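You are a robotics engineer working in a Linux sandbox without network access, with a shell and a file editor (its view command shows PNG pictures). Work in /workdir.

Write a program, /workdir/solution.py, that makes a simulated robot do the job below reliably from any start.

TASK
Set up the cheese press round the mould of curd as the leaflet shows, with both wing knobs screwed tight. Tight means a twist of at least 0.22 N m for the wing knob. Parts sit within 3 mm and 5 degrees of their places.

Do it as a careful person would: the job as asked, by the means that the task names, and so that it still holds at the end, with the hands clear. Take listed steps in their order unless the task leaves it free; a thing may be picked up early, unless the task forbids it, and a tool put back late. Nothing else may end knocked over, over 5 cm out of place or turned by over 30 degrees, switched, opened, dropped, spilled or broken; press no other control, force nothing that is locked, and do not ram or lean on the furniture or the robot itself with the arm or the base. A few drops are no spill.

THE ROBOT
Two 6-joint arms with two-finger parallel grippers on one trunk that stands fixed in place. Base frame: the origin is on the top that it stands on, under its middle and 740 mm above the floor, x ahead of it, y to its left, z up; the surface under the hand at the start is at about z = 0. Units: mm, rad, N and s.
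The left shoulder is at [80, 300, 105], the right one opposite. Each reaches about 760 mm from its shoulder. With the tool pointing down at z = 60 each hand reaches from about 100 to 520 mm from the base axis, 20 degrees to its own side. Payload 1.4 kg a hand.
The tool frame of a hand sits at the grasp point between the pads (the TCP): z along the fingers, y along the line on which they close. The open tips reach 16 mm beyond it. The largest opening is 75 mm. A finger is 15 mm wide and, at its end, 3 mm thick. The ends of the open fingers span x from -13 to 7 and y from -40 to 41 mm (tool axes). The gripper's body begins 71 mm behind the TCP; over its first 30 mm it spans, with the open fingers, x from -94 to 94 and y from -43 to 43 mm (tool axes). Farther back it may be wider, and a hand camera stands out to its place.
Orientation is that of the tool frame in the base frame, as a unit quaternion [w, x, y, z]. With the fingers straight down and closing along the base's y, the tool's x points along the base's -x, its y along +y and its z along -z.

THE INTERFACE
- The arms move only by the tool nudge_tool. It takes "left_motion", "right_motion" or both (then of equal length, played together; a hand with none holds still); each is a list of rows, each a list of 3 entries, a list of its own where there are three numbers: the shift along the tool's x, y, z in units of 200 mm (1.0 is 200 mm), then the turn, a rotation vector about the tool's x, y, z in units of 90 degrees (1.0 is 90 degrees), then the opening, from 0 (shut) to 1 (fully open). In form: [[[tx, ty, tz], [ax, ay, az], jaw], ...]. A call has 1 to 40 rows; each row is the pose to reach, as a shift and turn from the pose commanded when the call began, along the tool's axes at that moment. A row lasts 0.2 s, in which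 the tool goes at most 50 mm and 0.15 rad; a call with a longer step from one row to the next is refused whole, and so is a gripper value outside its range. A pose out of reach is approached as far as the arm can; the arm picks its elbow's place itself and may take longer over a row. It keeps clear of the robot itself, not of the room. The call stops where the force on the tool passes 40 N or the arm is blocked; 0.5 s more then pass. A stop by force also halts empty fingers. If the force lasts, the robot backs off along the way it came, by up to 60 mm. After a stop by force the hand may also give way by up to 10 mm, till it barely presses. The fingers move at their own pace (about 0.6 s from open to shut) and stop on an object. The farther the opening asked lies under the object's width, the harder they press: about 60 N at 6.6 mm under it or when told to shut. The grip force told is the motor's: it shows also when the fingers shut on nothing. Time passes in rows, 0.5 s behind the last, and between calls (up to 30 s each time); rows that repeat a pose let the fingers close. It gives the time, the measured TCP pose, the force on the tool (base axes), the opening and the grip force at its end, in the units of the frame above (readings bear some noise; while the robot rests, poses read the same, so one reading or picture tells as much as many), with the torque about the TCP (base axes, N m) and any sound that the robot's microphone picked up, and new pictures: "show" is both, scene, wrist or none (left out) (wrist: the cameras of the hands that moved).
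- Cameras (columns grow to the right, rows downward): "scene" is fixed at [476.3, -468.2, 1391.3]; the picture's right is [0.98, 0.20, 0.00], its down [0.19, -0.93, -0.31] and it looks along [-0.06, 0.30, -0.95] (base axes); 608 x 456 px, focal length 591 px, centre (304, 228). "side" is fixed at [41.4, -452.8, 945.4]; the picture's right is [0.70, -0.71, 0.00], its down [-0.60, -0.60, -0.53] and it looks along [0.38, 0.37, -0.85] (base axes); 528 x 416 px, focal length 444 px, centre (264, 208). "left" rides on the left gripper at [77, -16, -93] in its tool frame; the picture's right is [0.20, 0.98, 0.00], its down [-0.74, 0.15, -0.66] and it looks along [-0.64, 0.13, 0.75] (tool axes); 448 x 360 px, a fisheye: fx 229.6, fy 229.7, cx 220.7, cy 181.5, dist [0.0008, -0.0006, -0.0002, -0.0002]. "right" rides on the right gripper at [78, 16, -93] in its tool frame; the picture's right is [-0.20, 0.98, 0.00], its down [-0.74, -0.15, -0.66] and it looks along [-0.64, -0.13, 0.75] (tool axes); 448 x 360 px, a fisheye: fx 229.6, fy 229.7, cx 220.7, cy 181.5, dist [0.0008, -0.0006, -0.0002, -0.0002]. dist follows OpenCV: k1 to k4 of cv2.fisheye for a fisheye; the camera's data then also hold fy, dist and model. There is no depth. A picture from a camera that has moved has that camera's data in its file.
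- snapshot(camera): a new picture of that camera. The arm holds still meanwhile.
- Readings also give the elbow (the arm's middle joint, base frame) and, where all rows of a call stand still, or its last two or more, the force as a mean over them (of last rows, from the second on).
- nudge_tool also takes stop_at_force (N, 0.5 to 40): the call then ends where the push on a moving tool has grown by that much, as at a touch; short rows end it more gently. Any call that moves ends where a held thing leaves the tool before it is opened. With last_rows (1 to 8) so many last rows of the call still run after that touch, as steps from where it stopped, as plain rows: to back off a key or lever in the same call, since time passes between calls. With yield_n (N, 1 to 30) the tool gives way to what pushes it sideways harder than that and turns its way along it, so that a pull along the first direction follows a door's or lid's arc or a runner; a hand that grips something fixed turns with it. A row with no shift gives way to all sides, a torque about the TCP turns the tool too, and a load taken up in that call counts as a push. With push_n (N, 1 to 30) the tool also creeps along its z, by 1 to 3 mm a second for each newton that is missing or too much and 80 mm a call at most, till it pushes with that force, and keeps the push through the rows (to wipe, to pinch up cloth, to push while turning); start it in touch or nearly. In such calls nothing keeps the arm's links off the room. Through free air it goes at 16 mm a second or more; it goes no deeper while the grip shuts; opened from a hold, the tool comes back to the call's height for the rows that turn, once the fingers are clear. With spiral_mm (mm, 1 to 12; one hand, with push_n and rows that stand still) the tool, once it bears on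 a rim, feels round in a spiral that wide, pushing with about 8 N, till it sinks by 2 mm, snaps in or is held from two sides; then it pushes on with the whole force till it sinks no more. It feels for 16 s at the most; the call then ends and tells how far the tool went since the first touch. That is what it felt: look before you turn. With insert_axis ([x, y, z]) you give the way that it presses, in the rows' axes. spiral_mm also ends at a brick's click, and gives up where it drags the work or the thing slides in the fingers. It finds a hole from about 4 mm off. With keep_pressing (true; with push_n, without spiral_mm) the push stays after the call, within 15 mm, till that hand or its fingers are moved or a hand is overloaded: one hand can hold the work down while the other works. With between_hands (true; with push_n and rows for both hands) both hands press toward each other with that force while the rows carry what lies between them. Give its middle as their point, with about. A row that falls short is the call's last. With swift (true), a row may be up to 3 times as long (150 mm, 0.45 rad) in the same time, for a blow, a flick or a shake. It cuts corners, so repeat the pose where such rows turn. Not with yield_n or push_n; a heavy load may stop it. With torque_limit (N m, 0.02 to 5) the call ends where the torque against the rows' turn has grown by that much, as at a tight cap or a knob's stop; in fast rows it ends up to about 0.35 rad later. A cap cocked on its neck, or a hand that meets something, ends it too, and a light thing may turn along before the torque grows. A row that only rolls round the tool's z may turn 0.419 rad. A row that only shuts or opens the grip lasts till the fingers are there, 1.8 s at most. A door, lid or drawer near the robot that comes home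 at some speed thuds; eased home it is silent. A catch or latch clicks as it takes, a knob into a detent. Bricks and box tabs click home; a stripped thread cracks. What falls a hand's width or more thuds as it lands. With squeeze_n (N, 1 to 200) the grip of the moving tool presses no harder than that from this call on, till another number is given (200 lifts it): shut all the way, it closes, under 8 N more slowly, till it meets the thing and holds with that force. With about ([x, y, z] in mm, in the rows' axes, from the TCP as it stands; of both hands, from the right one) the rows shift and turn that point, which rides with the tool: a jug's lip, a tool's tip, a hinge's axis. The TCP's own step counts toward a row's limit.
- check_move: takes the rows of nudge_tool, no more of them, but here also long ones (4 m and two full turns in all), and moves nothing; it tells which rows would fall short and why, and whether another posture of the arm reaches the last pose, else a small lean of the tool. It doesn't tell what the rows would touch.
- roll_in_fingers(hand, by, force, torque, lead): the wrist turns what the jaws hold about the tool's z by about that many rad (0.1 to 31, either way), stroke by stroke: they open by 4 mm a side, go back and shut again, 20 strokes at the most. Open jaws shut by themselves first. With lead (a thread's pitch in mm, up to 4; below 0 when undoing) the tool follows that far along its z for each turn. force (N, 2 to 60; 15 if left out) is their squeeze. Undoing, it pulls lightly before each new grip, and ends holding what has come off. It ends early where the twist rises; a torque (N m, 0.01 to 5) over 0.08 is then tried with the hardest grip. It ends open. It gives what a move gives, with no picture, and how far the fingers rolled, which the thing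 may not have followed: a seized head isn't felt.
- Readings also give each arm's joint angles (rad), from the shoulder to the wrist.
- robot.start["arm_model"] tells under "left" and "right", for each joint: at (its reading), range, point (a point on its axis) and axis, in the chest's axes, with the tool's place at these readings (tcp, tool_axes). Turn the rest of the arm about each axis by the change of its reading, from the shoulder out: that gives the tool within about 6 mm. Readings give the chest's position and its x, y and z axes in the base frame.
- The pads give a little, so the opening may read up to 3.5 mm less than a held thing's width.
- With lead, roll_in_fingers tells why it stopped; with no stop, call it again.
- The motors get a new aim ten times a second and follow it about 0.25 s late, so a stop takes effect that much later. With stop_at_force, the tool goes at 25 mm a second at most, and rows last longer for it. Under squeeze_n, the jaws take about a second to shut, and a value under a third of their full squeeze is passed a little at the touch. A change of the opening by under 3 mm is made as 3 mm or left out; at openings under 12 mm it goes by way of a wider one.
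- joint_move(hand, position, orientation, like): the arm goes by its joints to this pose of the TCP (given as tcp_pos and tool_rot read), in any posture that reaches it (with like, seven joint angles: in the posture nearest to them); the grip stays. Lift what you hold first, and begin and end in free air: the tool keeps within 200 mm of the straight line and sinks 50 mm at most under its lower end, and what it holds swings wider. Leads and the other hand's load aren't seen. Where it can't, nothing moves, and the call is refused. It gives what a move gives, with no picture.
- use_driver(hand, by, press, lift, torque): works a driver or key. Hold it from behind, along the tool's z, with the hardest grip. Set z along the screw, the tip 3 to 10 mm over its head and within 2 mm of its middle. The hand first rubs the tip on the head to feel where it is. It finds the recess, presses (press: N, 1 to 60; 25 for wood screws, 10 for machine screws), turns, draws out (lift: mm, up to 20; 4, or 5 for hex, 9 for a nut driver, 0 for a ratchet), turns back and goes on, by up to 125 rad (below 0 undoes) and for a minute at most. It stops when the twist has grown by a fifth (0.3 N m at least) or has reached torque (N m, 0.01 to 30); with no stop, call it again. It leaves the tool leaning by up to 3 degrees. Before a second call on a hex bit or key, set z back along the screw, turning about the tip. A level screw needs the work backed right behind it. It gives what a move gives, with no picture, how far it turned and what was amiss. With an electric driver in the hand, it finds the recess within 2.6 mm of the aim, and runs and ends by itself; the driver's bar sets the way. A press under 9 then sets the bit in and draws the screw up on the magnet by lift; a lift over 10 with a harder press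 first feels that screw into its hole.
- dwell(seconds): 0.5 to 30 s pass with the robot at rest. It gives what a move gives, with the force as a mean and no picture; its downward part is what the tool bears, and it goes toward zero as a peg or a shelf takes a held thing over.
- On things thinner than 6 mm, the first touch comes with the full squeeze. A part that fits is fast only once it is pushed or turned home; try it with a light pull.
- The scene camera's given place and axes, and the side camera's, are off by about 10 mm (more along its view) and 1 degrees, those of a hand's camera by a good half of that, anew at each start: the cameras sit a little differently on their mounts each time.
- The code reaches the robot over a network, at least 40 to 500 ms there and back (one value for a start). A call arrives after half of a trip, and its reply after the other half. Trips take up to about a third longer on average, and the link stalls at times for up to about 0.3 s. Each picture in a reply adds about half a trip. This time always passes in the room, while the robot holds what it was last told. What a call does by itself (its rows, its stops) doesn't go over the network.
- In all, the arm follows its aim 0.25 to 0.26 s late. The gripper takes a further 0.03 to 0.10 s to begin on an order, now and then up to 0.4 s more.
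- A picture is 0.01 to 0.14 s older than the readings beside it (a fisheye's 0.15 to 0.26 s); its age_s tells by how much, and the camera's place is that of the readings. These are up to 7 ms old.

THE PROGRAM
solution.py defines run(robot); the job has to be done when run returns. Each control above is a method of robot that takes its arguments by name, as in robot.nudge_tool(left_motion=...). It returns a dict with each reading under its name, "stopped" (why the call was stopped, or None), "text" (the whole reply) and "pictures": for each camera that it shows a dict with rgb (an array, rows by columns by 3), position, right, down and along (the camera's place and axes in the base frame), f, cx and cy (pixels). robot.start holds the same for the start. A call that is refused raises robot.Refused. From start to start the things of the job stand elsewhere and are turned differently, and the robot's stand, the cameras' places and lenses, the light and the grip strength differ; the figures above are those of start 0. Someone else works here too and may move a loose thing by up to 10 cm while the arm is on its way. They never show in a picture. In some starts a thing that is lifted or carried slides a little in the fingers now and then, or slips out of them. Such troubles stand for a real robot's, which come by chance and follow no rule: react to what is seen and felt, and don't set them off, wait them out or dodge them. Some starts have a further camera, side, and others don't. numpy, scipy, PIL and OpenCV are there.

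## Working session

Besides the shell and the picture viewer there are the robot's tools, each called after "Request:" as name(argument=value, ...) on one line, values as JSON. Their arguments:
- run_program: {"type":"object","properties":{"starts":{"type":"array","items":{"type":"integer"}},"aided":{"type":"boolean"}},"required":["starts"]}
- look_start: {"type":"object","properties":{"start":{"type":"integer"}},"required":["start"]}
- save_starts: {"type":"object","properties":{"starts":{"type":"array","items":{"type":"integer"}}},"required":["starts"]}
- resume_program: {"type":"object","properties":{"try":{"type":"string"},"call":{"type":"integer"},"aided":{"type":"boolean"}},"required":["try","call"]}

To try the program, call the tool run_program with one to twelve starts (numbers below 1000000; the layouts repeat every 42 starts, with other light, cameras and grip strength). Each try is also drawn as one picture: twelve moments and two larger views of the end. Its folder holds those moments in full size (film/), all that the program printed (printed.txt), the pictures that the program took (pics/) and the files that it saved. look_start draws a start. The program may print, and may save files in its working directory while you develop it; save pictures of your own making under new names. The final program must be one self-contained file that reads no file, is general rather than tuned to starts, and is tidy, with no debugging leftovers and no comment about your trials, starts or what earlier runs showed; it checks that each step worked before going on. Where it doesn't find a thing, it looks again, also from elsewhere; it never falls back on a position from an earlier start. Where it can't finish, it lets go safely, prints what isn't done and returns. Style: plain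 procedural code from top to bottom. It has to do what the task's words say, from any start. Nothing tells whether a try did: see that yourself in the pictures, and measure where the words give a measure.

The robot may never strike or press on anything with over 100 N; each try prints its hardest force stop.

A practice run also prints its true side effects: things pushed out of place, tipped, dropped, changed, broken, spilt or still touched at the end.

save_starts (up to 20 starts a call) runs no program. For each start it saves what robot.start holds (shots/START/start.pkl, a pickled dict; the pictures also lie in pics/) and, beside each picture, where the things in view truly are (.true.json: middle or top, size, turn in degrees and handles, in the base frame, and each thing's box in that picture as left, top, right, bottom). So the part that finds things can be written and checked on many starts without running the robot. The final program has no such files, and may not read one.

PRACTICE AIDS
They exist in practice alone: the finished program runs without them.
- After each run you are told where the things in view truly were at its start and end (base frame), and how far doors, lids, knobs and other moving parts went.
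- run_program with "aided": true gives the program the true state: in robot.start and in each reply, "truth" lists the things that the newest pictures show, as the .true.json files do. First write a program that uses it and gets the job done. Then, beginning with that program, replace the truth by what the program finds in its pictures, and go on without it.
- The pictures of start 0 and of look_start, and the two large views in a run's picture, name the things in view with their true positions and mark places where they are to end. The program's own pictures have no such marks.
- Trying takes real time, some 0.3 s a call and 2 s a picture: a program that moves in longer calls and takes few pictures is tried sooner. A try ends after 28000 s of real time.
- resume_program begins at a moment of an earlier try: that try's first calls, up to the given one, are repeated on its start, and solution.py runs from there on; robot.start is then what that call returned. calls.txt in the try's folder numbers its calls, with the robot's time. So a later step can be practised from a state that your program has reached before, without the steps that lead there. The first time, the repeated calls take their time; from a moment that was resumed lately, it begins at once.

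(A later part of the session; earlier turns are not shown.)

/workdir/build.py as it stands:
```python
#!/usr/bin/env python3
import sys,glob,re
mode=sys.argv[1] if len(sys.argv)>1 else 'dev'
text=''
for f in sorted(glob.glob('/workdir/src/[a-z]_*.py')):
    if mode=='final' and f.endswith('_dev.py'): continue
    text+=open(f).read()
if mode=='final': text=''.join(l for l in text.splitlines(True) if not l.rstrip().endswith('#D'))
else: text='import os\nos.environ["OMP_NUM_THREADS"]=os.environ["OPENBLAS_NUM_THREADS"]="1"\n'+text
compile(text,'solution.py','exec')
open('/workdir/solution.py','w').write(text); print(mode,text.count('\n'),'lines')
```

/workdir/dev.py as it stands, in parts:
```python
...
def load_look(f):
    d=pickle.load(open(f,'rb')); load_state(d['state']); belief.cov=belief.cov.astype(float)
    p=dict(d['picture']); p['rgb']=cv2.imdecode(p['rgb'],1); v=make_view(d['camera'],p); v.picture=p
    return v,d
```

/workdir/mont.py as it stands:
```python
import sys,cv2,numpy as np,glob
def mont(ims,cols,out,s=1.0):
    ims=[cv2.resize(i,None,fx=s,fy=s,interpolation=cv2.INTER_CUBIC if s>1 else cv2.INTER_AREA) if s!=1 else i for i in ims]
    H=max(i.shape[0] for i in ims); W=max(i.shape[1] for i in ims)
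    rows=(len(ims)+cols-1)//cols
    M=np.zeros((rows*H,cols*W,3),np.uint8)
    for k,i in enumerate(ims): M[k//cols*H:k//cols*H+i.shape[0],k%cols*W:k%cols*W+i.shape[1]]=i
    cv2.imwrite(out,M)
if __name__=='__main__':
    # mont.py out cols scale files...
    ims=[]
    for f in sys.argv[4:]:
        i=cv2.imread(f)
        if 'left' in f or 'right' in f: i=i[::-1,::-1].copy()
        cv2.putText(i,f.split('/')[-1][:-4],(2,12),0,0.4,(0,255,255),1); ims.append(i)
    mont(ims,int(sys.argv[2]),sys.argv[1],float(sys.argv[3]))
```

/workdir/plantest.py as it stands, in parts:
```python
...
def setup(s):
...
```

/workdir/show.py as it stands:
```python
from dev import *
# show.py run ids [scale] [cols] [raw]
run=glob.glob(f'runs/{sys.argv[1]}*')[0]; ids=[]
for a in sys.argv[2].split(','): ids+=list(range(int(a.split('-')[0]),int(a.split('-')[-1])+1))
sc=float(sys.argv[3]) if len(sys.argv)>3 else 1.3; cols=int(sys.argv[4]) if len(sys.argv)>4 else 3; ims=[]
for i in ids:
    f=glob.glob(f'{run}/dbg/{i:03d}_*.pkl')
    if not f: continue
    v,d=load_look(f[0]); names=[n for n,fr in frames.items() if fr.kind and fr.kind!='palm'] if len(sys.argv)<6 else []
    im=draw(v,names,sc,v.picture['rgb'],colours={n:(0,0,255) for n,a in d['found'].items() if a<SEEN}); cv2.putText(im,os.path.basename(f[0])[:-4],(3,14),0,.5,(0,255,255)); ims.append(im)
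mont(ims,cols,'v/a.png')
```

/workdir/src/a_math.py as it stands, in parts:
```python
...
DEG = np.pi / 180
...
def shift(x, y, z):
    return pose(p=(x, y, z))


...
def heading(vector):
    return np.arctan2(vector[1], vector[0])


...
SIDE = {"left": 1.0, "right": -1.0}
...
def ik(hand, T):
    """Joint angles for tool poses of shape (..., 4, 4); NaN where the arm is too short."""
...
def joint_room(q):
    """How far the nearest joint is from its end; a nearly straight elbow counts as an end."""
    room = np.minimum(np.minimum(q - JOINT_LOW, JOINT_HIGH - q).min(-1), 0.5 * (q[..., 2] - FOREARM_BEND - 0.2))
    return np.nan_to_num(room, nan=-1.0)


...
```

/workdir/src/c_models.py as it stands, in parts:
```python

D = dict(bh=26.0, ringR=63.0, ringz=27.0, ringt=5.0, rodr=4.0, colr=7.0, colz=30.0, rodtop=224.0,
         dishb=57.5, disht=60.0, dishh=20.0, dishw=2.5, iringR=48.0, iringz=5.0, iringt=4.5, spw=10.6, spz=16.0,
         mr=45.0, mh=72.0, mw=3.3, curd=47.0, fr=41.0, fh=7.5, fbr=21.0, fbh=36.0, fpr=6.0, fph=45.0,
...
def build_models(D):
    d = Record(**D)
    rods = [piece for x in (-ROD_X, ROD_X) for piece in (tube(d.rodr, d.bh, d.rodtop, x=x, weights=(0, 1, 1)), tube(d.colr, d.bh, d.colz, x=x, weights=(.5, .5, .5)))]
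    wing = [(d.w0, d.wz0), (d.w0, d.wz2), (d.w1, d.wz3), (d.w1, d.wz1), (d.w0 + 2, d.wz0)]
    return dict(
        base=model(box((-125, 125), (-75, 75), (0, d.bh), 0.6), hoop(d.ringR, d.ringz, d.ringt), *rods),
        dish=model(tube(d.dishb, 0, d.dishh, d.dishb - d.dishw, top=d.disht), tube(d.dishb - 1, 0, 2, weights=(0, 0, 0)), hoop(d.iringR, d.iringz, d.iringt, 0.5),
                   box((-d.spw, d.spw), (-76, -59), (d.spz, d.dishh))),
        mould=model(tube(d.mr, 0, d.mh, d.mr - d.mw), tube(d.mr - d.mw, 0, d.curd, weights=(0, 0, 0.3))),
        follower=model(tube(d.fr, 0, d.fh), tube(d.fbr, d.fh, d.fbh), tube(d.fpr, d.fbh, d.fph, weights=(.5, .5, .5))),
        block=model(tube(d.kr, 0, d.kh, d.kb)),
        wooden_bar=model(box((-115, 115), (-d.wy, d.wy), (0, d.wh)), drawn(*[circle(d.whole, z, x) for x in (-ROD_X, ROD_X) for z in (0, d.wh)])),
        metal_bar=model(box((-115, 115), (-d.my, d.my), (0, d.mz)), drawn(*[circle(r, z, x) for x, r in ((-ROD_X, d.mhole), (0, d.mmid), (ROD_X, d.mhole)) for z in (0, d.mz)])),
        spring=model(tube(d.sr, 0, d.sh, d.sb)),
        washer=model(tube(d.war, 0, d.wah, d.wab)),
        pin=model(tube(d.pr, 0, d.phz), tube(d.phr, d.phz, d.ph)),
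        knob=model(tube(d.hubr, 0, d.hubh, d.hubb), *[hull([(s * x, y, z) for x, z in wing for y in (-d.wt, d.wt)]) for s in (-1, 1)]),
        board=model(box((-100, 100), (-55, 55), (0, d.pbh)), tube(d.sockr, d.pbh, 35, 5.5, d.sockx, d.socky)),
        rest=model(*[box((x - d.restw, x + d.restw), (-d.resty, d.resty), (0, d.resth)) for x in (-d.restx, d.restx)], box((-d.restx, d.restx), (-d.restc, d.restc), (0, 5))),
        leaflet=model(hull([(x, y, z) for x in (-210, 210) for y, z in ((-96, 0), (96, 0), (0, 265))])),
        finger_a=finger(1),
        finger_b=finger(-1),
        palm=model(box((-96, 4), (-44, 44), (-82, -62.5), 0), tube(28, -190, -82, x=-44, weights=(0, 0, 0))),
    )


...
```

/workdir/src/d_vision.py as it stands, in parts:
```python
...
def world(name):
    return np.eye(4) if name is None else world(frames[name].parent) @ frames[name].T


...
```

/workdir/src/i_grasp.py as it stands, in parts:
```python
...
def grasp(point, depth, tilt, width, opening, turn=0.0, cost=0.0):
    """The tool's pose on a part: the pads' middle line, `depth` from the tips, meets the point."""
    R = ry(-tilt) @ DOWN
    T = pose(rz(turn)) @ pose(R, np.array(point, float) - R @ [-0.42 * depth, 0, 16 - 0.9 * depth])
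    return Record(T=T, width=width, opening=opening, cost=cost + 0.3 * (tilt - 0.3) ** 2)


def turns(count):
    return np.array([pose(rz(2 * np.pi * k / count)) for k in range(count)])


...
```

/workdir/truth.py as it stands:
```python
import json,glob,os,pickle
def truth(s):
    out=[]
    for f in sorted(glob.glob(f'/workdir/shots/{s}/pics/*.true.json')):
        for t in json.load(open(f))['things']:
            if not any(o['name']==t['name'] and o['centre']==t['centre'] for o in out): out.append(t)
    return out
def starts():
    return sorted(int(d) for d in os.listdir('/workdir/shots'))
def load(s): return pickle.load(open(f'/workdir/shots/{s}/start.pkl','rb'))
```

View /workdir/v/a.png

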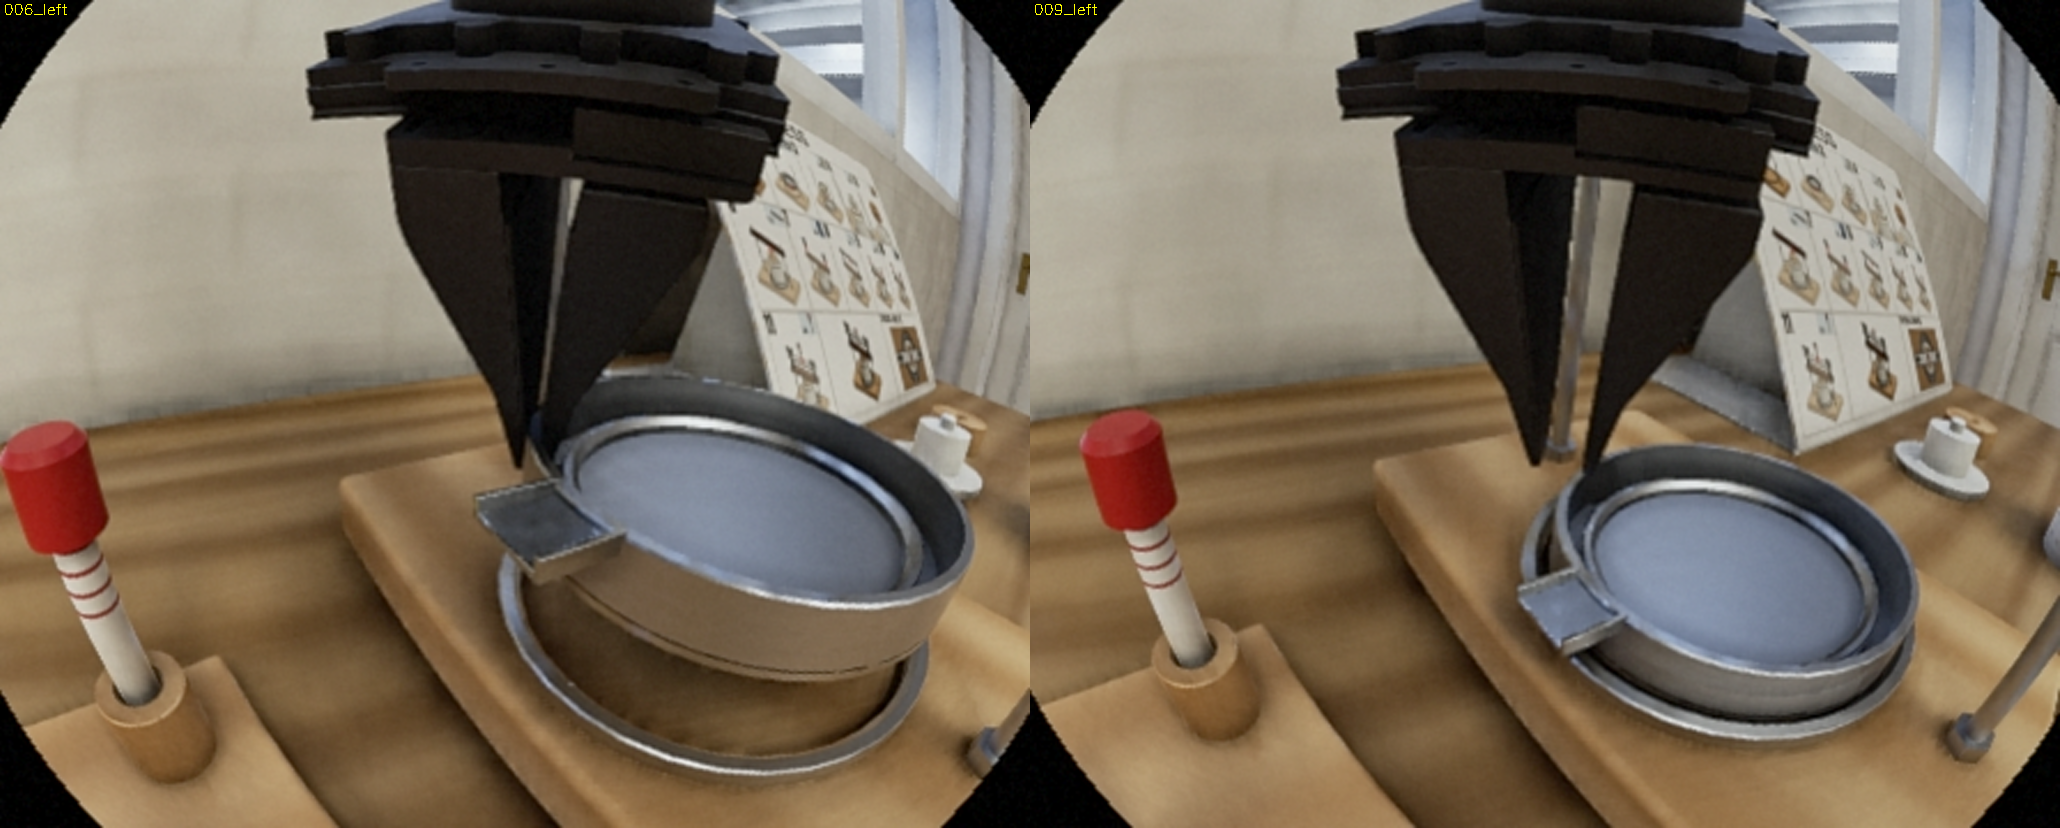

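```bash
cd /workdir && sed -i 's/D = dict(bh=26.0, ringR=63.0, ringz=27.0, ringt=5.0, rodr=4.0, colr=7.0, colz=30.0,/D = dict(bh=30.0, bz0=5.0, ringR=63.0, ringz=32.0, ringt=5.0, rodr=4.0, colr=7.0, colz=36.0,/; s/(0, d.bh), 0.6)/(d.bz0, d.bh), 0.6)/; s/dishh=20.0/dishh=20.5/' src/c_models.py && ./build.py dev
```

```text
dev 1621 lines
```

Request:
run_program(starts=[5,28,6], aided=true)

```text
start 5: the program crashed; ended at 231 s after 152 calls; force stops 0; side effects: none; picture: runs/014_start5/film.png
truly, at the start (base frame, mm): cheese press base middle [394.0, 92.0, 112.0], turned -87.0 degrees; whey dish middle [225.0, 300.0, 11.0], turned -94.0 degrees; curd mould middle [291.0, -304.0, 36.0], turned -18.0 degrees; follower disc middle [306.0, -148.0, 23.0], turned -172.0 degrees; pusher block middle [426.0, -206.0, 13.0], turned -47.0 degrees; wooden pressing bar middle [139.0, 2.0, 16.0], turned 90.0 degrees; gauge pin middle [486.0, 291.0, 53.0], turned -87.0 degrees; press spring middle [326.0, 485.0, 19.0], turned 36.0 degrees; press spring middle [200.0, 437.0, 19.0], turned -175.0 degrees; metal cross bar middle [245.0, 69.0, 19.0], turned -92.0 degrees; nylon washer middle [424.0, 438.0, 23.0], turned -87.0 degrees; nylon washer middle [426.0, 388.0, 23.0], turned -87.0 degrees; wing knob middle [133.0, -150.0, 10.0], turned 17.0 degrees; wing knob middle [40.0, -149.0, 10.0], turned 95.0 degrees; peg board middle [455.0, 364.0, 18.0], turned -87.0 degrees; leaflet middle [606.0, -221.0, 133.0], turned -90.0 degrees
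truly, at the end (base frame, mm): cheese press base middle [394.0, 92.0, 112.0], turned -87.0 degrees; whey dish middle [387.0, 91.0, 41.0], turned -88.0 degrees; curd mould middle [394.0, 91.0, 70.0], turned 50.0 degrees; follower disc middle [393.0, 92.0, 102.0], turned -149.0 degrees; pusher block middle [393.0, 93.0, 128.0], turned -29.0 degrees; wooden pressing bar middle [139.0, 2.0, 16.0], turned 90.0 degrees; gauge pin middle [486.0, 291.0, 53.0], turned -87.0 degrees; press spring middle [326.0, 485.0, 19.0], turned 36.0 degrees; press spring middle [200.0, 437.0, 19.0], turned -175.0 degrees; metal cross bar middle [245.0, 69.0, 19.0], turned -92.0 degrees; nylon washer middle [424.0, 438.0, 23.0], turned -87.0 degrees; nylon washer middle [426.0, 388.0, 23.0], turned -87.0 degrees; wing knob middle [133.0, -150.0, 10.0], turned 17.0 degrees; wing knob middle [40.0, -149.0, 10.0], turned 95.0 degrees; bar rest middle [212.0, 71.0, 7.0], turned -92.0 degrees; peg board middle [455.0, 364.0, 18.0], turned -87.0 degrees
07 174s 10c] look 23 left 7 {'follower': 0.42}
[109 176s 10c] look 24 left 7 {'mould': 0.61, 'follower': 0.47}
[112 180s 10c] lined up 2.5 [[-0.6, -0.3, 4.8]]
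[113 180s 10c] look 25 left 7 {'mould': 0.6, 'follower': 0.48}
[115 182s 11c] lined up 1.1 [[-0.4, 0.2, 5.3]]
[117 185s 11c] sunk [[1.2, -0.6, -5.4]] [0.4, -1.0, 0.3]
[118 186s 11c] lowered [ 0.72 -0.56  6.67] [0.4, -0.5, 0.2]
[119 188s 11c] seated [ 0.71 -0.1  -1.2 ] [-0.4, -0.7, 0.1]
[123 192s 11c] look 26 left 7 {'follower': 0.55}
[123 192s 11c] placed follower [ 0.17 -1.9  81.18] seat z 81.3
[123 192s 11c]   truth base [394.0, 92.0, 112.0] [0.0, 224.0] -87.0 0
[123 192s 11c]   truth follower [393.0, 92.0, 102.0] [79.0, 124.0] -149.0 0
[123 192s 11c]   mine [393.02  89.32  79.78] base [394.82  89.64  -1.41] -87.5
[123 192s 11c] ===== block checkpoint 123
[123 192s 11c] plan block right cost 1.31 tilt 42 [-8.39  0.   20.29] None
[126 201s 11c] look 27 right 4 {'block': 0.64, 'mould': 0.35}
[128 203s 11c] look 28 right 2 {'block': 0.64}
[133 209s 11c] closed block 54.9 [-0.87  0.15  0.52]
[134 210s 11c] lifted block 54.9 bias [-0.01 -0.14 -0.38 -0.11 -0.02  0.06]
[135 210s 11c] look 29 right 2 {'block': 0.57}
[135 210s 11c] place block cost 0.52 drop 0.0
[137 215s 12c] look 30 right 10 {'block': 0.71}
[139 217s 12c] look 31 right 9 {'follower': 0.61, 'block': 0.67}
[142 220s 12c] lined up 2.4 [[0.1, 0.7, 6.1]]
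[146 226s 12c] sunk [[0.7, 0.9, -7.1]] [1.9, 4.0, 0.9]
[147 226s 12c] lowered [0.5  0.87 1.42] [0.4, 0.1, -0.4]
[148 228s 12c] seated [ 0.9   1.39 -0.61] [1.5, 2.0, 1.2]
[152 231s 13c] look 32 right 9 {'block': 0.75}
[152 231s 13c] placed block [ -1.42  -0.59 116.57] seat z 115.9
[152 231s 13c]   truth base [394.0, 92.0, 112.0] [0.0, 224.0] -87.0 0
[152 231s 13c]   truth block [393.0, 93.0, 128.0] [115.0, 141.0] -29.0 0
[152 231s 13c]   mine [394.21  91.78 115.07] base [394.72  90.46  -1.5 ] -87.5
[152 231s 13c] ===== wooden_bar checkpoint 152
[152 231s 13c] plan wooden_bar left cost inf tilt 45 [-55.22   0.    21.94] None
Traceback (most recent call last):
  File "solution.py", line 1512, in run
    hand = fetch(name, seat)
  File "solution.py", line 1466, in fetch
    raise Setback(f"there is no way to take the {name}")
<run_path>.Setback: there is no way to take the wooden_bar

start 28: the program crashed; ended at 186 s after 95 calls; force stops 0; side effects: cp mould is still touched; picture: runs/014_start28/film.png
truly, at the start (base frame, mm): cheese press base middle [483.0, 197.0, 112.0], turned 2.0 degrees; whey dish middle [271.0, 333.0, 11.0], turned -91.0 degrees; curd mould middle [336.0, -65.0, 36.0], turned -52.0 degrees; follower disc middle [479.0, -79.0, 23.0], turned -169.0 degrees; pusher block middle [484.0, -184.0, 13.0], turned -165.0 degrees; wooden pressing bar middle [194.0, 137.0, 17.0], turned -104.0 degrees; gauge pin middle [514.0, 351.0, 53.0], turned -76.0 degrees; press spring middle [322.0, 473.0, 19.0], turned -151.0 degrees; press spring middle [454.0, 394.0, 29.0], turned 23.0 degrees; metal cross bar middle [313.0, 142.0, 19.0], turned -88.0 degrees; nylon washer middle [422.0, 483.0, 23.0], turned -76.0 degrees; nylon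 washer middle [435.0, 434.0, 23.0], turned -76.0 degrees; wing knob middle [281.0, -299.0, 10.0], turned 125.0 degrees; wing knob middle [104.0, -146.0, 10.0], turned 27.0 degrees; peg board middle [468.0, 417.0, 18.0], turned -76.0 degrees; bar rest middle [280.0, 141.0, 7.0], turned -88.0 degrees
truly, at the end (base frame, mm): cheese press base middle [483.0, 197.0, 112.0], turned 2.0 degrees; whey dish middle [485.0, 205.0, 41.0], turned 174.0 degrees; curd mould middle [487.0, 196.0, 79.0], turned -33.0 degrees; follower disc middle [479.0, -79.0, 23.0], turned -169.0 degrees; pusher block middle [484.0, -184.0, 13.0], turned -165.0 degrees; wooden pressing bar middle [194.0, 137.0, 17.0], turned -104.0 degrees; gauge pin middle [514.0, 351.0, 53.0], turned -76.0 degrees; press spring middle [322.0, 473.0, 19.0], turned -151.0 degrees; press spring middle [454.0, 394.0, 29.0], turned 23.0 degrees; metal cross bar middle [313.0, 142.0, 19.0], turned -88.0 degrees; nylon washer middle [422.0, 483.0, 23.0], turned -76.0 degrees; nylon washer middle [435.0, 434.0, 23.0], turned -76.0 degrees; wing knob middle [281.0, -299.0, 10.0], turned 125.0 degrees; wing knob middle [104.0, -146.0, 10.0], turned 27.0 degrees; peg board middle [468.0, 417.0, 18.0], turned -76.0 degrees; bar rest middle [280.0, 141.0, 7.0], turned -88.0 degrees
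cost 1.11 tilt 35 [-5.66 42.5  68.28] None
[33 54s 4c] look 10 left 7 {'mould': 0.75}
[35 56s 4c] look 11 left 6 {'mould': 0.69}
[40 65s 5c] closed mould 3.8 [-1.27 -0.48  0.3 ]
[41 67s 5c] lifted mould 3.8 bias [-0.12 -0.28 -0.4   0.    0.28  0.14]
[42 67s 5c] look 12 left 5 {'mould': 0.67}
[42 67s 5c] place mould cost 0.42 drop 0.0
[44 73s 5c] look 13 left 5 {'mould': 0.65}
[46 76s 5c] look 14 left 6 {'dish': 0.58, 'mould': 0.66}
[49 80s 5c] lined up 4.5 [[0.3, 1.1, 7.2]]
[50 80s 6c] look 15 left 6 {'dish': 0.38, 'mould': 0.66}
[52 83s 6c] lined up 1.8 [[-0.1, 0.3, 6.0]]
[56 90s 6c] sunk [[1.5, -0.1, -3.0]] [0.2, 0.8, 0.5]
[57 94s 6c] sunk [[1.5, 1.5, -2.8]] [0.5, 0.1, -0.3]
[58 99s 6c] sunk [[2.4, 1.5, -3.1]] [1.8, -0.2, 0.3]
[59 104s 6c] sunk [[2.4, 1.3, -3.1]] [2.0, 0.3, 0.1]
[61 106s 6c] look 16 left 6 {'dish': 0.57, 'mould': 0.58}
[64 110s 6c] lined up 4.2 [[0.3, 0.4, 2.9]]
[65 110s 6c] look 17 left 6 {'dish': 0.58, 'mould': 0.62}
[68 115s 6c] lined up 1.6 [[0.4, 0.8, 5.3]]
[72 121s 6c] sunk [[1.0, 0.3, -0.3]] [-0.2, 0.8, 2.0]
[73 126s 6c] sunk [[-1.4, 2.4, -3.2]] [2.6, 0.0, -2.4]
[74 131s 6c] sunk [[-3.0, 2.3, -1.7]] [2.2, -0.2, -1.9]
[75 136s 6c] sunk [[-3.0, 2.2, -2.9]] [2.5, 0.2, -2.1]
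[77 138s 6c] look 18 left 6 {'dish': 0.59, 'mould': 0.66}
[77 138s 6c] lined up 0.4 [[-0.0, 0.3, 5.6]]
[81 145s 7c] sunk [[0.4, -0.6, 0.0]] [-0.9, 0.1, 0.5]
[82 150s 7c] sunk [[-1.4, 1.0, -2.7]] [1.6, 0.5, -1.8]
[83 155s 7c] sunk [[0.5, 1.1, -2.9]] [1.3, -0.1, 0.4]
[84 160s 7c] sunk [[0.3, 0.2, -2.5]] [2.0, -0.9, -0.1]
[86 161s 7c] look 19 left 6 {'dish': 0.59, 'mould': 0.62}
[89 166s 7c] lined up 1.8 [[-0.8, 0.2, 5.1]]
[91 169s 7c] sunk [[1.1, 0.1, -0.3]] [-0.1, 0.5, 2.2]
[92 174s 7c] sunk [[-3.0, 1.3, -3.0]] [0.5, 0.3, -2.2]
[93 179s 7c] sunk [[-1.3, -0.1, -2.5]] [2.4, -1.0, -0.4]
[94 184s 7c] sunk [[-1.0, -0.5, -2.7]] [3.3, 0.4, -0.3]
Traceback (most recent call last):
  File "solution.py", line 1513, in run
    place(hand, name, seat)
    ~~~~~^^^^^^^^^^^^^^^^^^
  File "solution.py", line 1430, in place
    tool, drop, cameras = lower_into(hand, name, seat)
                          ~~~~~~~~~~^^^^^^^^^^^^^^^^^^
  File "solution.py", line 1400, in lower_into
    raise Setback(f"the {name} doesn't go in")
<run_path>.Setback: the mould doesn't go in

start 6: the program crashed; ended at 178 s after 102 calls; force stops 0; side effects: cp mould is still touched; picture: runs/014_start6/film.png
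truly, at the start (base frame, mm): cheese press base middle [511.0, 157.0, 112.0], turned -176.0 degrees; whey dish middle [181.0, 481.0, 11.0], turned -41.0 degrees; curd mould middle [256.0, -65.0, 36.0], turned -5.0 degrees; follower disc middle [31.0, -147.0, 23.0], turned 6.0 degrees; pusher block middle [376.0, -275.0, 13.0], turned 70.0 degrees; wooden pressing bar middle [153.0, -55.0, 10.0], turned 84.0 degrees; gauge pin middle [484.0, 303.0, 53.0], turned -78.0 degrees; press spring middle [384.0, 519.0, 19.0], turned 84.0 degrees; press spring middle [206.0, 359.0, 19.0], turned -101.0 degrees; metal cross bar middle [254.0, 153.0, 19.0], turned -82.0 degrees; nylon washer middle [397.0, 437.0, 23.0], turned -78.0 degrees; nylon washer middle [408.0, 388.0, 23.0], turned -78.0 degrees; wing knob middle [396.0, -167.0, 10.0], turned -3.0 degrees; wing knob middle [264.0, -208.0, 10.0], turned -13.0 degrees; peg board middle [441.0, 370.0, 18.0], turned -78.0 degrees; leaflet middle [575.0, -197.0, 133.0], turned -99.0 degrees
truly, at the end (base frame, mm): cheese press base middle [511.0, 157.0, 112.0], turned -176.0 degrees; whey dish middle [511.0, 164.0, 41.0], turned 180.0 degrees; curd mould middle [511.0, 155.0, 78.0], turned 49.0 degrees; follower disc middle [31.0, -147.0, 23.0], turned 6.0 degrees; pusher block middle [376.0, -275.0, 13.0], turned 70.0 degrees; wooden pressing bar middle [153.0, -55.0, 10.0], turned 84.0 degrees; gauge pin middle [484.0, 303.0, 53.0], turned -78.0 degrees; press spring middle [384.0, 519.0, 19.0], turned 84.0 degrees; press spring middle [206.0, 359.0, 19.0], turned -101.0 degrees; metal cross bar middle [254.0, 153.0, 19.0], turned -82.0 degrees; nylon washer middle [397.0, 437.0, 23.0], turned -78.0 degrees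; nylon washer middle [408.0, 388.0, 23.0], turned -78.0 degrees; wing knob middle [396.0, -167.0, 10.0], turned -3.0 degrees; wing knob middle [264.0, -208.0, 10.0], turned -13.0 degrees; peg board middle [441.0, 370.0, 18.0], turned -78.0 degrees; bar rest middle [221.0, 149.0, 7.0], turned -82.0 degrees
6 42.5  68.28] None
[38 58s 3c] look 10 left 7 {'mould': 0.78}
[40 60s 4c] look 11 left 5 {'mould': 0.72}
[43 65s 4c] closed mould 3.6 [-2.08 -0.02 -0.81]
[44 67s 4c] lifted mould 3.6 bias [ 0.19 -0.42 -0.06  0.01  0.06  0.  ]
[45 67s 4c] look 12 left 3 {'mould': 0.7}
[45 67s 4c] place mould cost 0.43 drop 0.0
[47 72s 4c] look 13 left 5 {'mould': 0.68}
[49 75s 5c] look 14 left 5 {'dish': 0.55, 'mould': 0.67}
[51 77s 5c] lined up 3.4 [[-0.3, 0.0, 6.4]]
[52 77s 5c] look 15 left 5 {'dish': 0.51, 'mould': 0.68}
[55 81s 5c] lined up 0.8 [[-0.4, -1.8, 6.7]]
[59 86s 5c] sunk [[0.9, -1.9, -3.1]] [0.6, 0.7, 3.7]
[60 91s 5c] sunk [[1.1, -0.4, -2.7]] [1.7, 0.2, -1.5]
[61 96s 5c] sunk [[0.4, -1.9, -2.2]] [2.2, 0.2, -0.8]
[62 101s 5c] sunk [[0.3, -2.1, -2.2]] [1.9, 0.9, 0.6]
[64 102s 5c] look 16 left 5 {'dish': 0.54, 'mould': 0.68}
[67 106s 5c] lined up 2.0 [[-1.3, -1.0, 3.2]]
[71 111s 5c] sunk [[1.3, -1.9, -3.6]] [0.1, 1.2, 1.0]
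[72 116s 5c] sunk [[-0.4, -0.7, -3.2]] [2.3, -0.7, -2.4]
[73 120s 5c] sunk [[-1.1, -0.7, -3.1]] [0.9, -0.5, -1.9]
[74 125s 5c] sunk [[-1.1, -2.7, -2.7]] [1.8, 0.0, -2.0]
[76 126s 6c] look 17 left 5 {'dish': 0.52, 'mould': 0.66}
[79 130s 6c] lined up 2.5 [[-1.5, -1.4, 5.2]]
[80 130s 6c] look 18 left 5 {'dish': 0.54, 'mould': 0.67}
[83 134s 6c] lined up 1.6 [[-0.3, 0.1, 5.0]]
[87 139s 6c] sunk [[1.8, 0.8, -0.8]] [-1.1, 0.2, 2.7]
[88 144s 6c] sunk [[-0.7, 0.8, -2.8]] [1.3, -0.4, -1.5]
[89 148s 6c] sunk [[-1.1, 0.4, -2.8]] [2.5, -0.8, -1.0]
[90 153s 6c] sunk [[-1.4, -0.9, -2.9]] [1.7, 0.7, -1.6]
[92 154s 6c] look 19 left 5 {'dish': 0.51, 'mould': 0.66}
[94 157s 6c] lined up 2.1 [[-0.2, -0.4, 5.8]]
[98 162s 6c] sunk [[0.6, -0.9, -2.8]] [0.8, -0.3, -0.7]
[99 167s 6c] sunk [[-2.6, 0.4, -2.6]] [-0.2, -0.9, -3.5]
[100 172s 6c] sunk [[-1.8, -0.4, -2.4]] [1.7, 0.1, -1.2]
[101 177s 7c] sunk [[-1.2, -1.7, -2.6]] [1.8, -1.6, -1.6]
Traceback (most recent call last):
  File "solution.py", line 1513, in run
    place(hand, name, seat)
    ~~~~~^^^^^^^^^^^^^^^^^^
  File "solution.py", line 1430, in place
    tool, drop, cameras = lower_into(hand, name, seat)
                          ~~~~~~~~~~^^^^^^^^^^^^^^^^^^
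  File "solution.py", line 1400, in lower_into
    raise Setback(f"the {name} doesn't go in")
<run_path>.Setback: the mould doesn't go in
```

```bash
cd /workdir && python3 show.py 014_start28 11,12,14,16,18,19 1.5 3; cat > t3.py <<'E'
from dev import *
for f in sorted(glob.glob('runs/014_start28/dbg/01[1-9]*'))+sorted(glob.glob('runs/014_start5/dbg/01[0-9]*')):
    v,d=load_look(f); t=[t for t in d['truth'] if 'mould' in t['name']]
    M=world('mould'); print(f[-22:],M[:3,3],round(np.degrees(np.arccos(M[2,2])),1),world('dish')[:3,3],[(x['centre'],x['foot_top_z'],x['tilt']) for x in t])
E
python3 t3.py
```

```text
art28/dbg/011_left.pkl [337.05 -65.45  -0.15] 0.1 [482.56 195.72  28.07] [([336.0, -65.0, 36.0], [0.0, 72.0], 0)]
art28/dbg/012_left.pkl [333.13 -64.21  18.45] 0.9 [482.55 195.89  28.03] [([333.0, -63.0, 55.0], [18.0, 92.0], 1)]
art28/dbg/013_left.pkl [484.07 196.05  72.58] 1.1 [482.76 195.77  28.05] [([483.0, 196.0, 108.0], [71.0, 145.0], 1)]
art28/dbg/014_left.pkl [483.47 196.77  53.92] 0.7 [483.04 195.64  28.04] [([483.0, 197.0, 89.0], [53.0, 126.0], 0)]
art28/dbg/015_left.pkl [482.68 197.57  43.54] 0.2 [482.7  195.74  28.06] [([482.0, 198.0, 79.0], [42.0, 115.0], 0)]
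art28/dbg/016_left.pkl [481.49 197.2   37.74] 1.1 [484.84 195.57  28.09] [([483.0, 197.0, 74.0], [37.0, 111.0], 1)]
art28/dbg/017_left.pkl [485.67 195.87  40.05] 0.2 [484.93 195.4   28.12] [([486.0, 196.0, 76.0], [40.0, 112.0], 0)]
art28/dbg/018_left.pkl [484.6  196.15  42.74] 0.7 [484.76 195.74  28.12] [([484.0, 196.0, 78.0], [42.0, 115.0], 0)]
art28/dbg/019_left.pkl [483.97 196.46  40.12] 1.3 [485.39 195.96  28.1 ] [([484.0, 196.0, 76.0], [39.0, 113.0], 1)]
tart5/dbg/010_left.pkl [ 290.91 -302.42    0.02] 0.1 [394.26  88.48  41.26] [([291.0, -304.0, 36.0], [0.0, 72.0], 0)]
tart5/dbg/011_left.pkl [ 290.97 -302.63    0.03] 0.1 [392.32  88.87  39.36] [([291.0, -304.0, 36.0], [0.0, 72.0], 0)]
tart5/dbg/012_left.pkl [ 291.11 -303.17   -0.02] 0.1 [394.85  87.96  30.35] [([291.0, -304.0, 36.0], [0.0, 72.0], 0)]
art5/dbg/013_right.pkl [ 291.36 -302.43   -0.18] 0.1 [394.81  88.13  30.15] [([291.0, -304.0, 36.0], [0.0, 72.0], 0)]
art5/dbg/014_right.pkl [ 291.15 -302.52    0.12] 0.2 [394.82  88.25  30.14] [([291.0, -304.0, 36.0], [0.0, 72.0], 0)]
art5/dbg/015_right.pkl [ 290.32 -302.81   27.54] 0.4 [394.82  88.29  30.15] [([291.0, -304.0, 63.0], [27.0, 99.0], 0)]
art5/dbg/016_right.pkl [394.78  81.19  60.2 ] 0.4 [394.67  88.49  30.17] [([395.0, 83.0, 97.0], [60.0, 133.0], 1)]
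art5/dbg/017_right.pkl [396.46  87.98  57.31] 0.8 [394.7   88.52  30.24] [([396.0, 90.0, 93.0], [56.0, 130.0], 1)]
art5/dbg/018_right.pkl [394.63  88.91  48.24] 0.3 [394.75  88.57  30.16] [([395.0, 91.0, 84.0], [47.0, 120.0], 1)]
art5/dbg/019_right.pkl [394.1   87.71  34.34] 0.8 [394.94  87.72  30.13] [([395.0, 91.0, 70.0], [34.0, 106.0], 0)]
```

View /workdir/v/a.png

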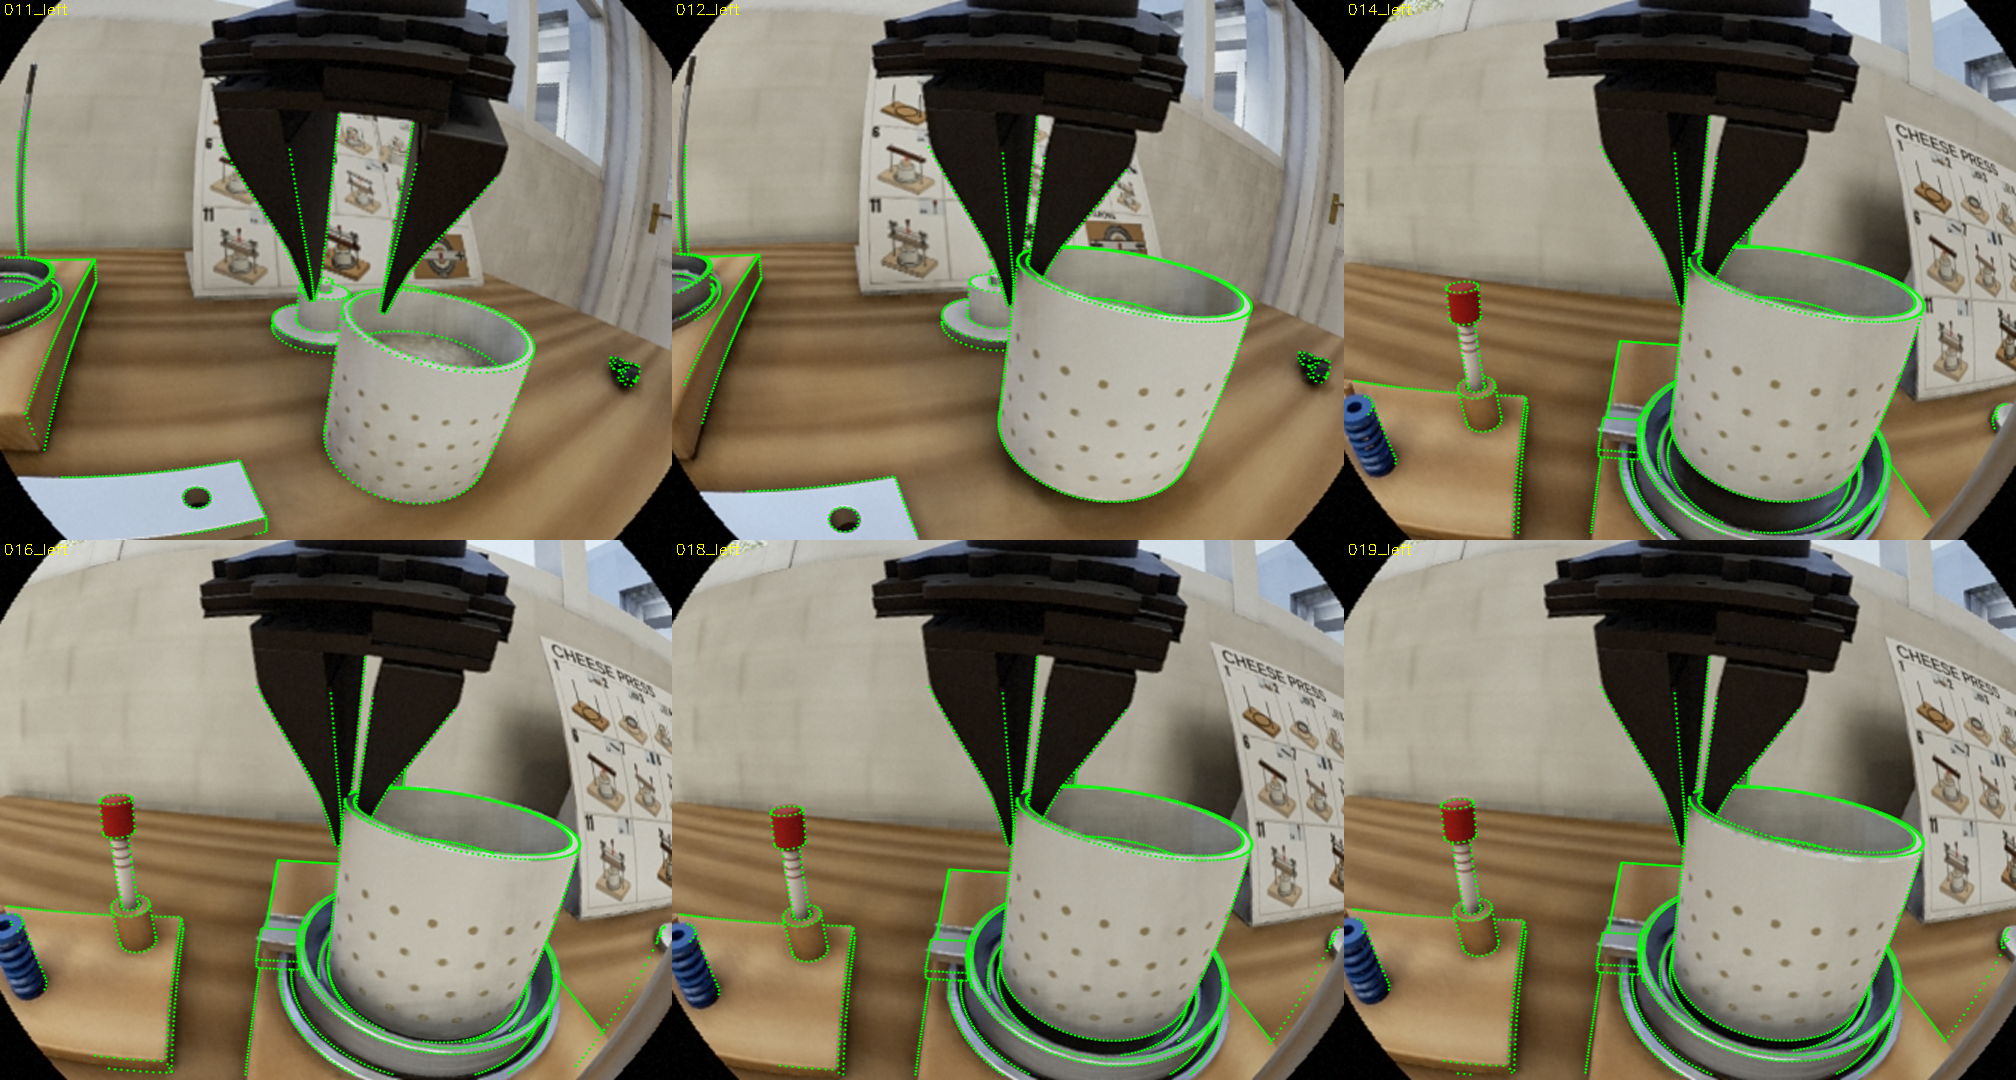

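```bash
cd /workdir && cat > t4.py <<'E'
from plantest import *
L=[int(a) for a in sys.argv[1:]] or list(range(18))+[19]+list(range(21,31))+list(range(32,42))+[60]
for s in L:
    setup(s); B=world('base'); out=[]
    for h in SIDE:
        best={}
        for t in np.arange(-40,91,2):
            r=-9
            for x in range(-72,73,12):
                g=grasp((x,0,13),7,t*DEG,32,52).T
                Ts=np.array([B@w@shift(0,0,224+10)@g for w in turns(2)])
                rr=joint_room(ik(h,Ts)).max()
                if rr>r: r,bx=rr,x
            best[t]=(r,bx)
        ok=[t for t in best if best[t][0]>0.06]
        pos=[t for t in ok if t>=0]; neg=[t for t in ok if t<0]
        out.append(f"{h[0]}: {min(pos) if pos else None} x{best[min(pos)][1] if pos else ''} neg {max(neg) if neg else None}")
    print(s,B[:2,3],round(heading(B[:3,0])/DEG),*out,sep=' | ')
E
OMP_NUM_THREADS=1 python3 t4.py
```

```text
0 | [564. 102.] | -7 | l: 36 x-72 neg None | r: 74 x-72 neg None
1 | [440. 155.] | -79 | l: 44 x72 neg -34 | r: 72 x-72 neg None
2 | [528. -15.] | 11 | l: 58 x-72 neg None | r: 38 x-72 neg None
3 | [517. -42.] | 7 | l: 58 x-72 neg None | r: 34 x-72 neg None
4 | [549. 174.] | 176 | l: 30 x-72 neg None | r: 84 x-72 neg None
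5 | [394.  92.] | -87 | l: 40 x60 neg -32 | r: 46 x-72 neg None
6 | [511. 157.] | -176 | l: 30 x-72 neg None | r: 70 x-72 neg None
7 | [389. 159.] | -90 | l: 46 x72 neg -38 | r: 50 x-72 neg None
8 | [510. 100.] | 5 | l: 34 x-72 neg None | r: 58 x-72 neg None
9 | [434.  61.] | -87 | l: 46 x24 neg -38 | r: 54 x-72 neg -40
10 | [420. 200.] | -90 | l: 66 x72 neg None | r: 60 x-72 neg None
11 | [454.  41.] | -88 | l: 52 x0 neg -40 | r: 56 x-72 neg None
12 | [486. 205.] | -2 | l: 26 x-72 neg None | r: 84 x-72 neg None
13 | [533. 154.] | 17 | l: 36 x-72 neg None | r: 60 x-72 neg None
14 | [416. 154.] | -92 | l: 54 x72 neg None | r: 52 x-72 neg None
15 | [438. 144.] | -84 | l: 48 x72 neg -36 | r: 64 x-72 neg None
16 | [542. 155.] | 7 | l: 32 x-72 neg None | r: 68 x-72 neg None
17 | [496.  94.] | 178 | l: 30 x-72 neg None | r: 62 x-72 neg None
19 | [420. 250.] | -90 | l: None x neg None | r: 66 x-72 neg None
21 | [420. 250.] | -90 | l: None x neg None | r: 66 x-72 neg None
22 | [431. -64.] | -86 | l: 44 x-72 neg None | r: 52 x60 neg -40
23 | [435. 155.] | -95 | l: 66 x72 neg None | r: 54 x-72 neg None
24 | [417. 147.] | -92 | l: 52 x72 neg None | r: 52 x-72 neg None
25 | [426. 135.] | -97 | l: 62 x72 neg None | r: 48 x-72 neg None
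26 | [385. 104.] | -99 | l: 50 x72 neg -40 | r: 36 x-72 neg None
27 | [516. 168.] | -167 | l: 32 x-72 neg None | r: 64 x-72 neg None
28 | [483. 197.] | 2 | l: 26 x-72 neg None | r: 78 x-72 neg None
29 | [445. 263.] | -85 | l: None x neg None | r: 76 x-72 neg None
30 | [514.  -6.] | 169 | l: 40 x-72 neg None | r: 52 x-72 neg None
32 | [426. 153.] | -84 | l: 46 x72 neg -36 | r: 62 x-72 neg None
33 | [ 513. -229.] | 180 | l: 90 x-72 neg None | r: 26 x-72 neg None
34 | [595.  92.] | -8 | l: 42 x-72 neg None | r: 76 x-72 neg None
35 | [534. 186.] | 166 | l: 28 x-72 neg None | r: None x neg None
36 | [482.  71.] | -155 | l: 52 x-12 neg -40 | r: 40 x-72 neg None
37 | [530. -24.] | -158 | l: 76 x-12 neg None | r: 36 x-72 neg None
38 | [546.  77.] | -14 | l: 34 x-72 neg None | r: 76 x-72 neg None
39 | [418. 159.] | -91 | l: 52 x72 neg None | r: 54 x-72 neg None
40 | [ 483. -104.] | -179 | l: 62 x-72 neg None | r: 30 x-72 neg None
41 | [430. 162.] | -90 | l: 54 x72 neg None | r: 56 x-72 neg None
60 | [369. 216.] | 92 | l: 56 x72 neg None | r: 54 x-72 neg None
```

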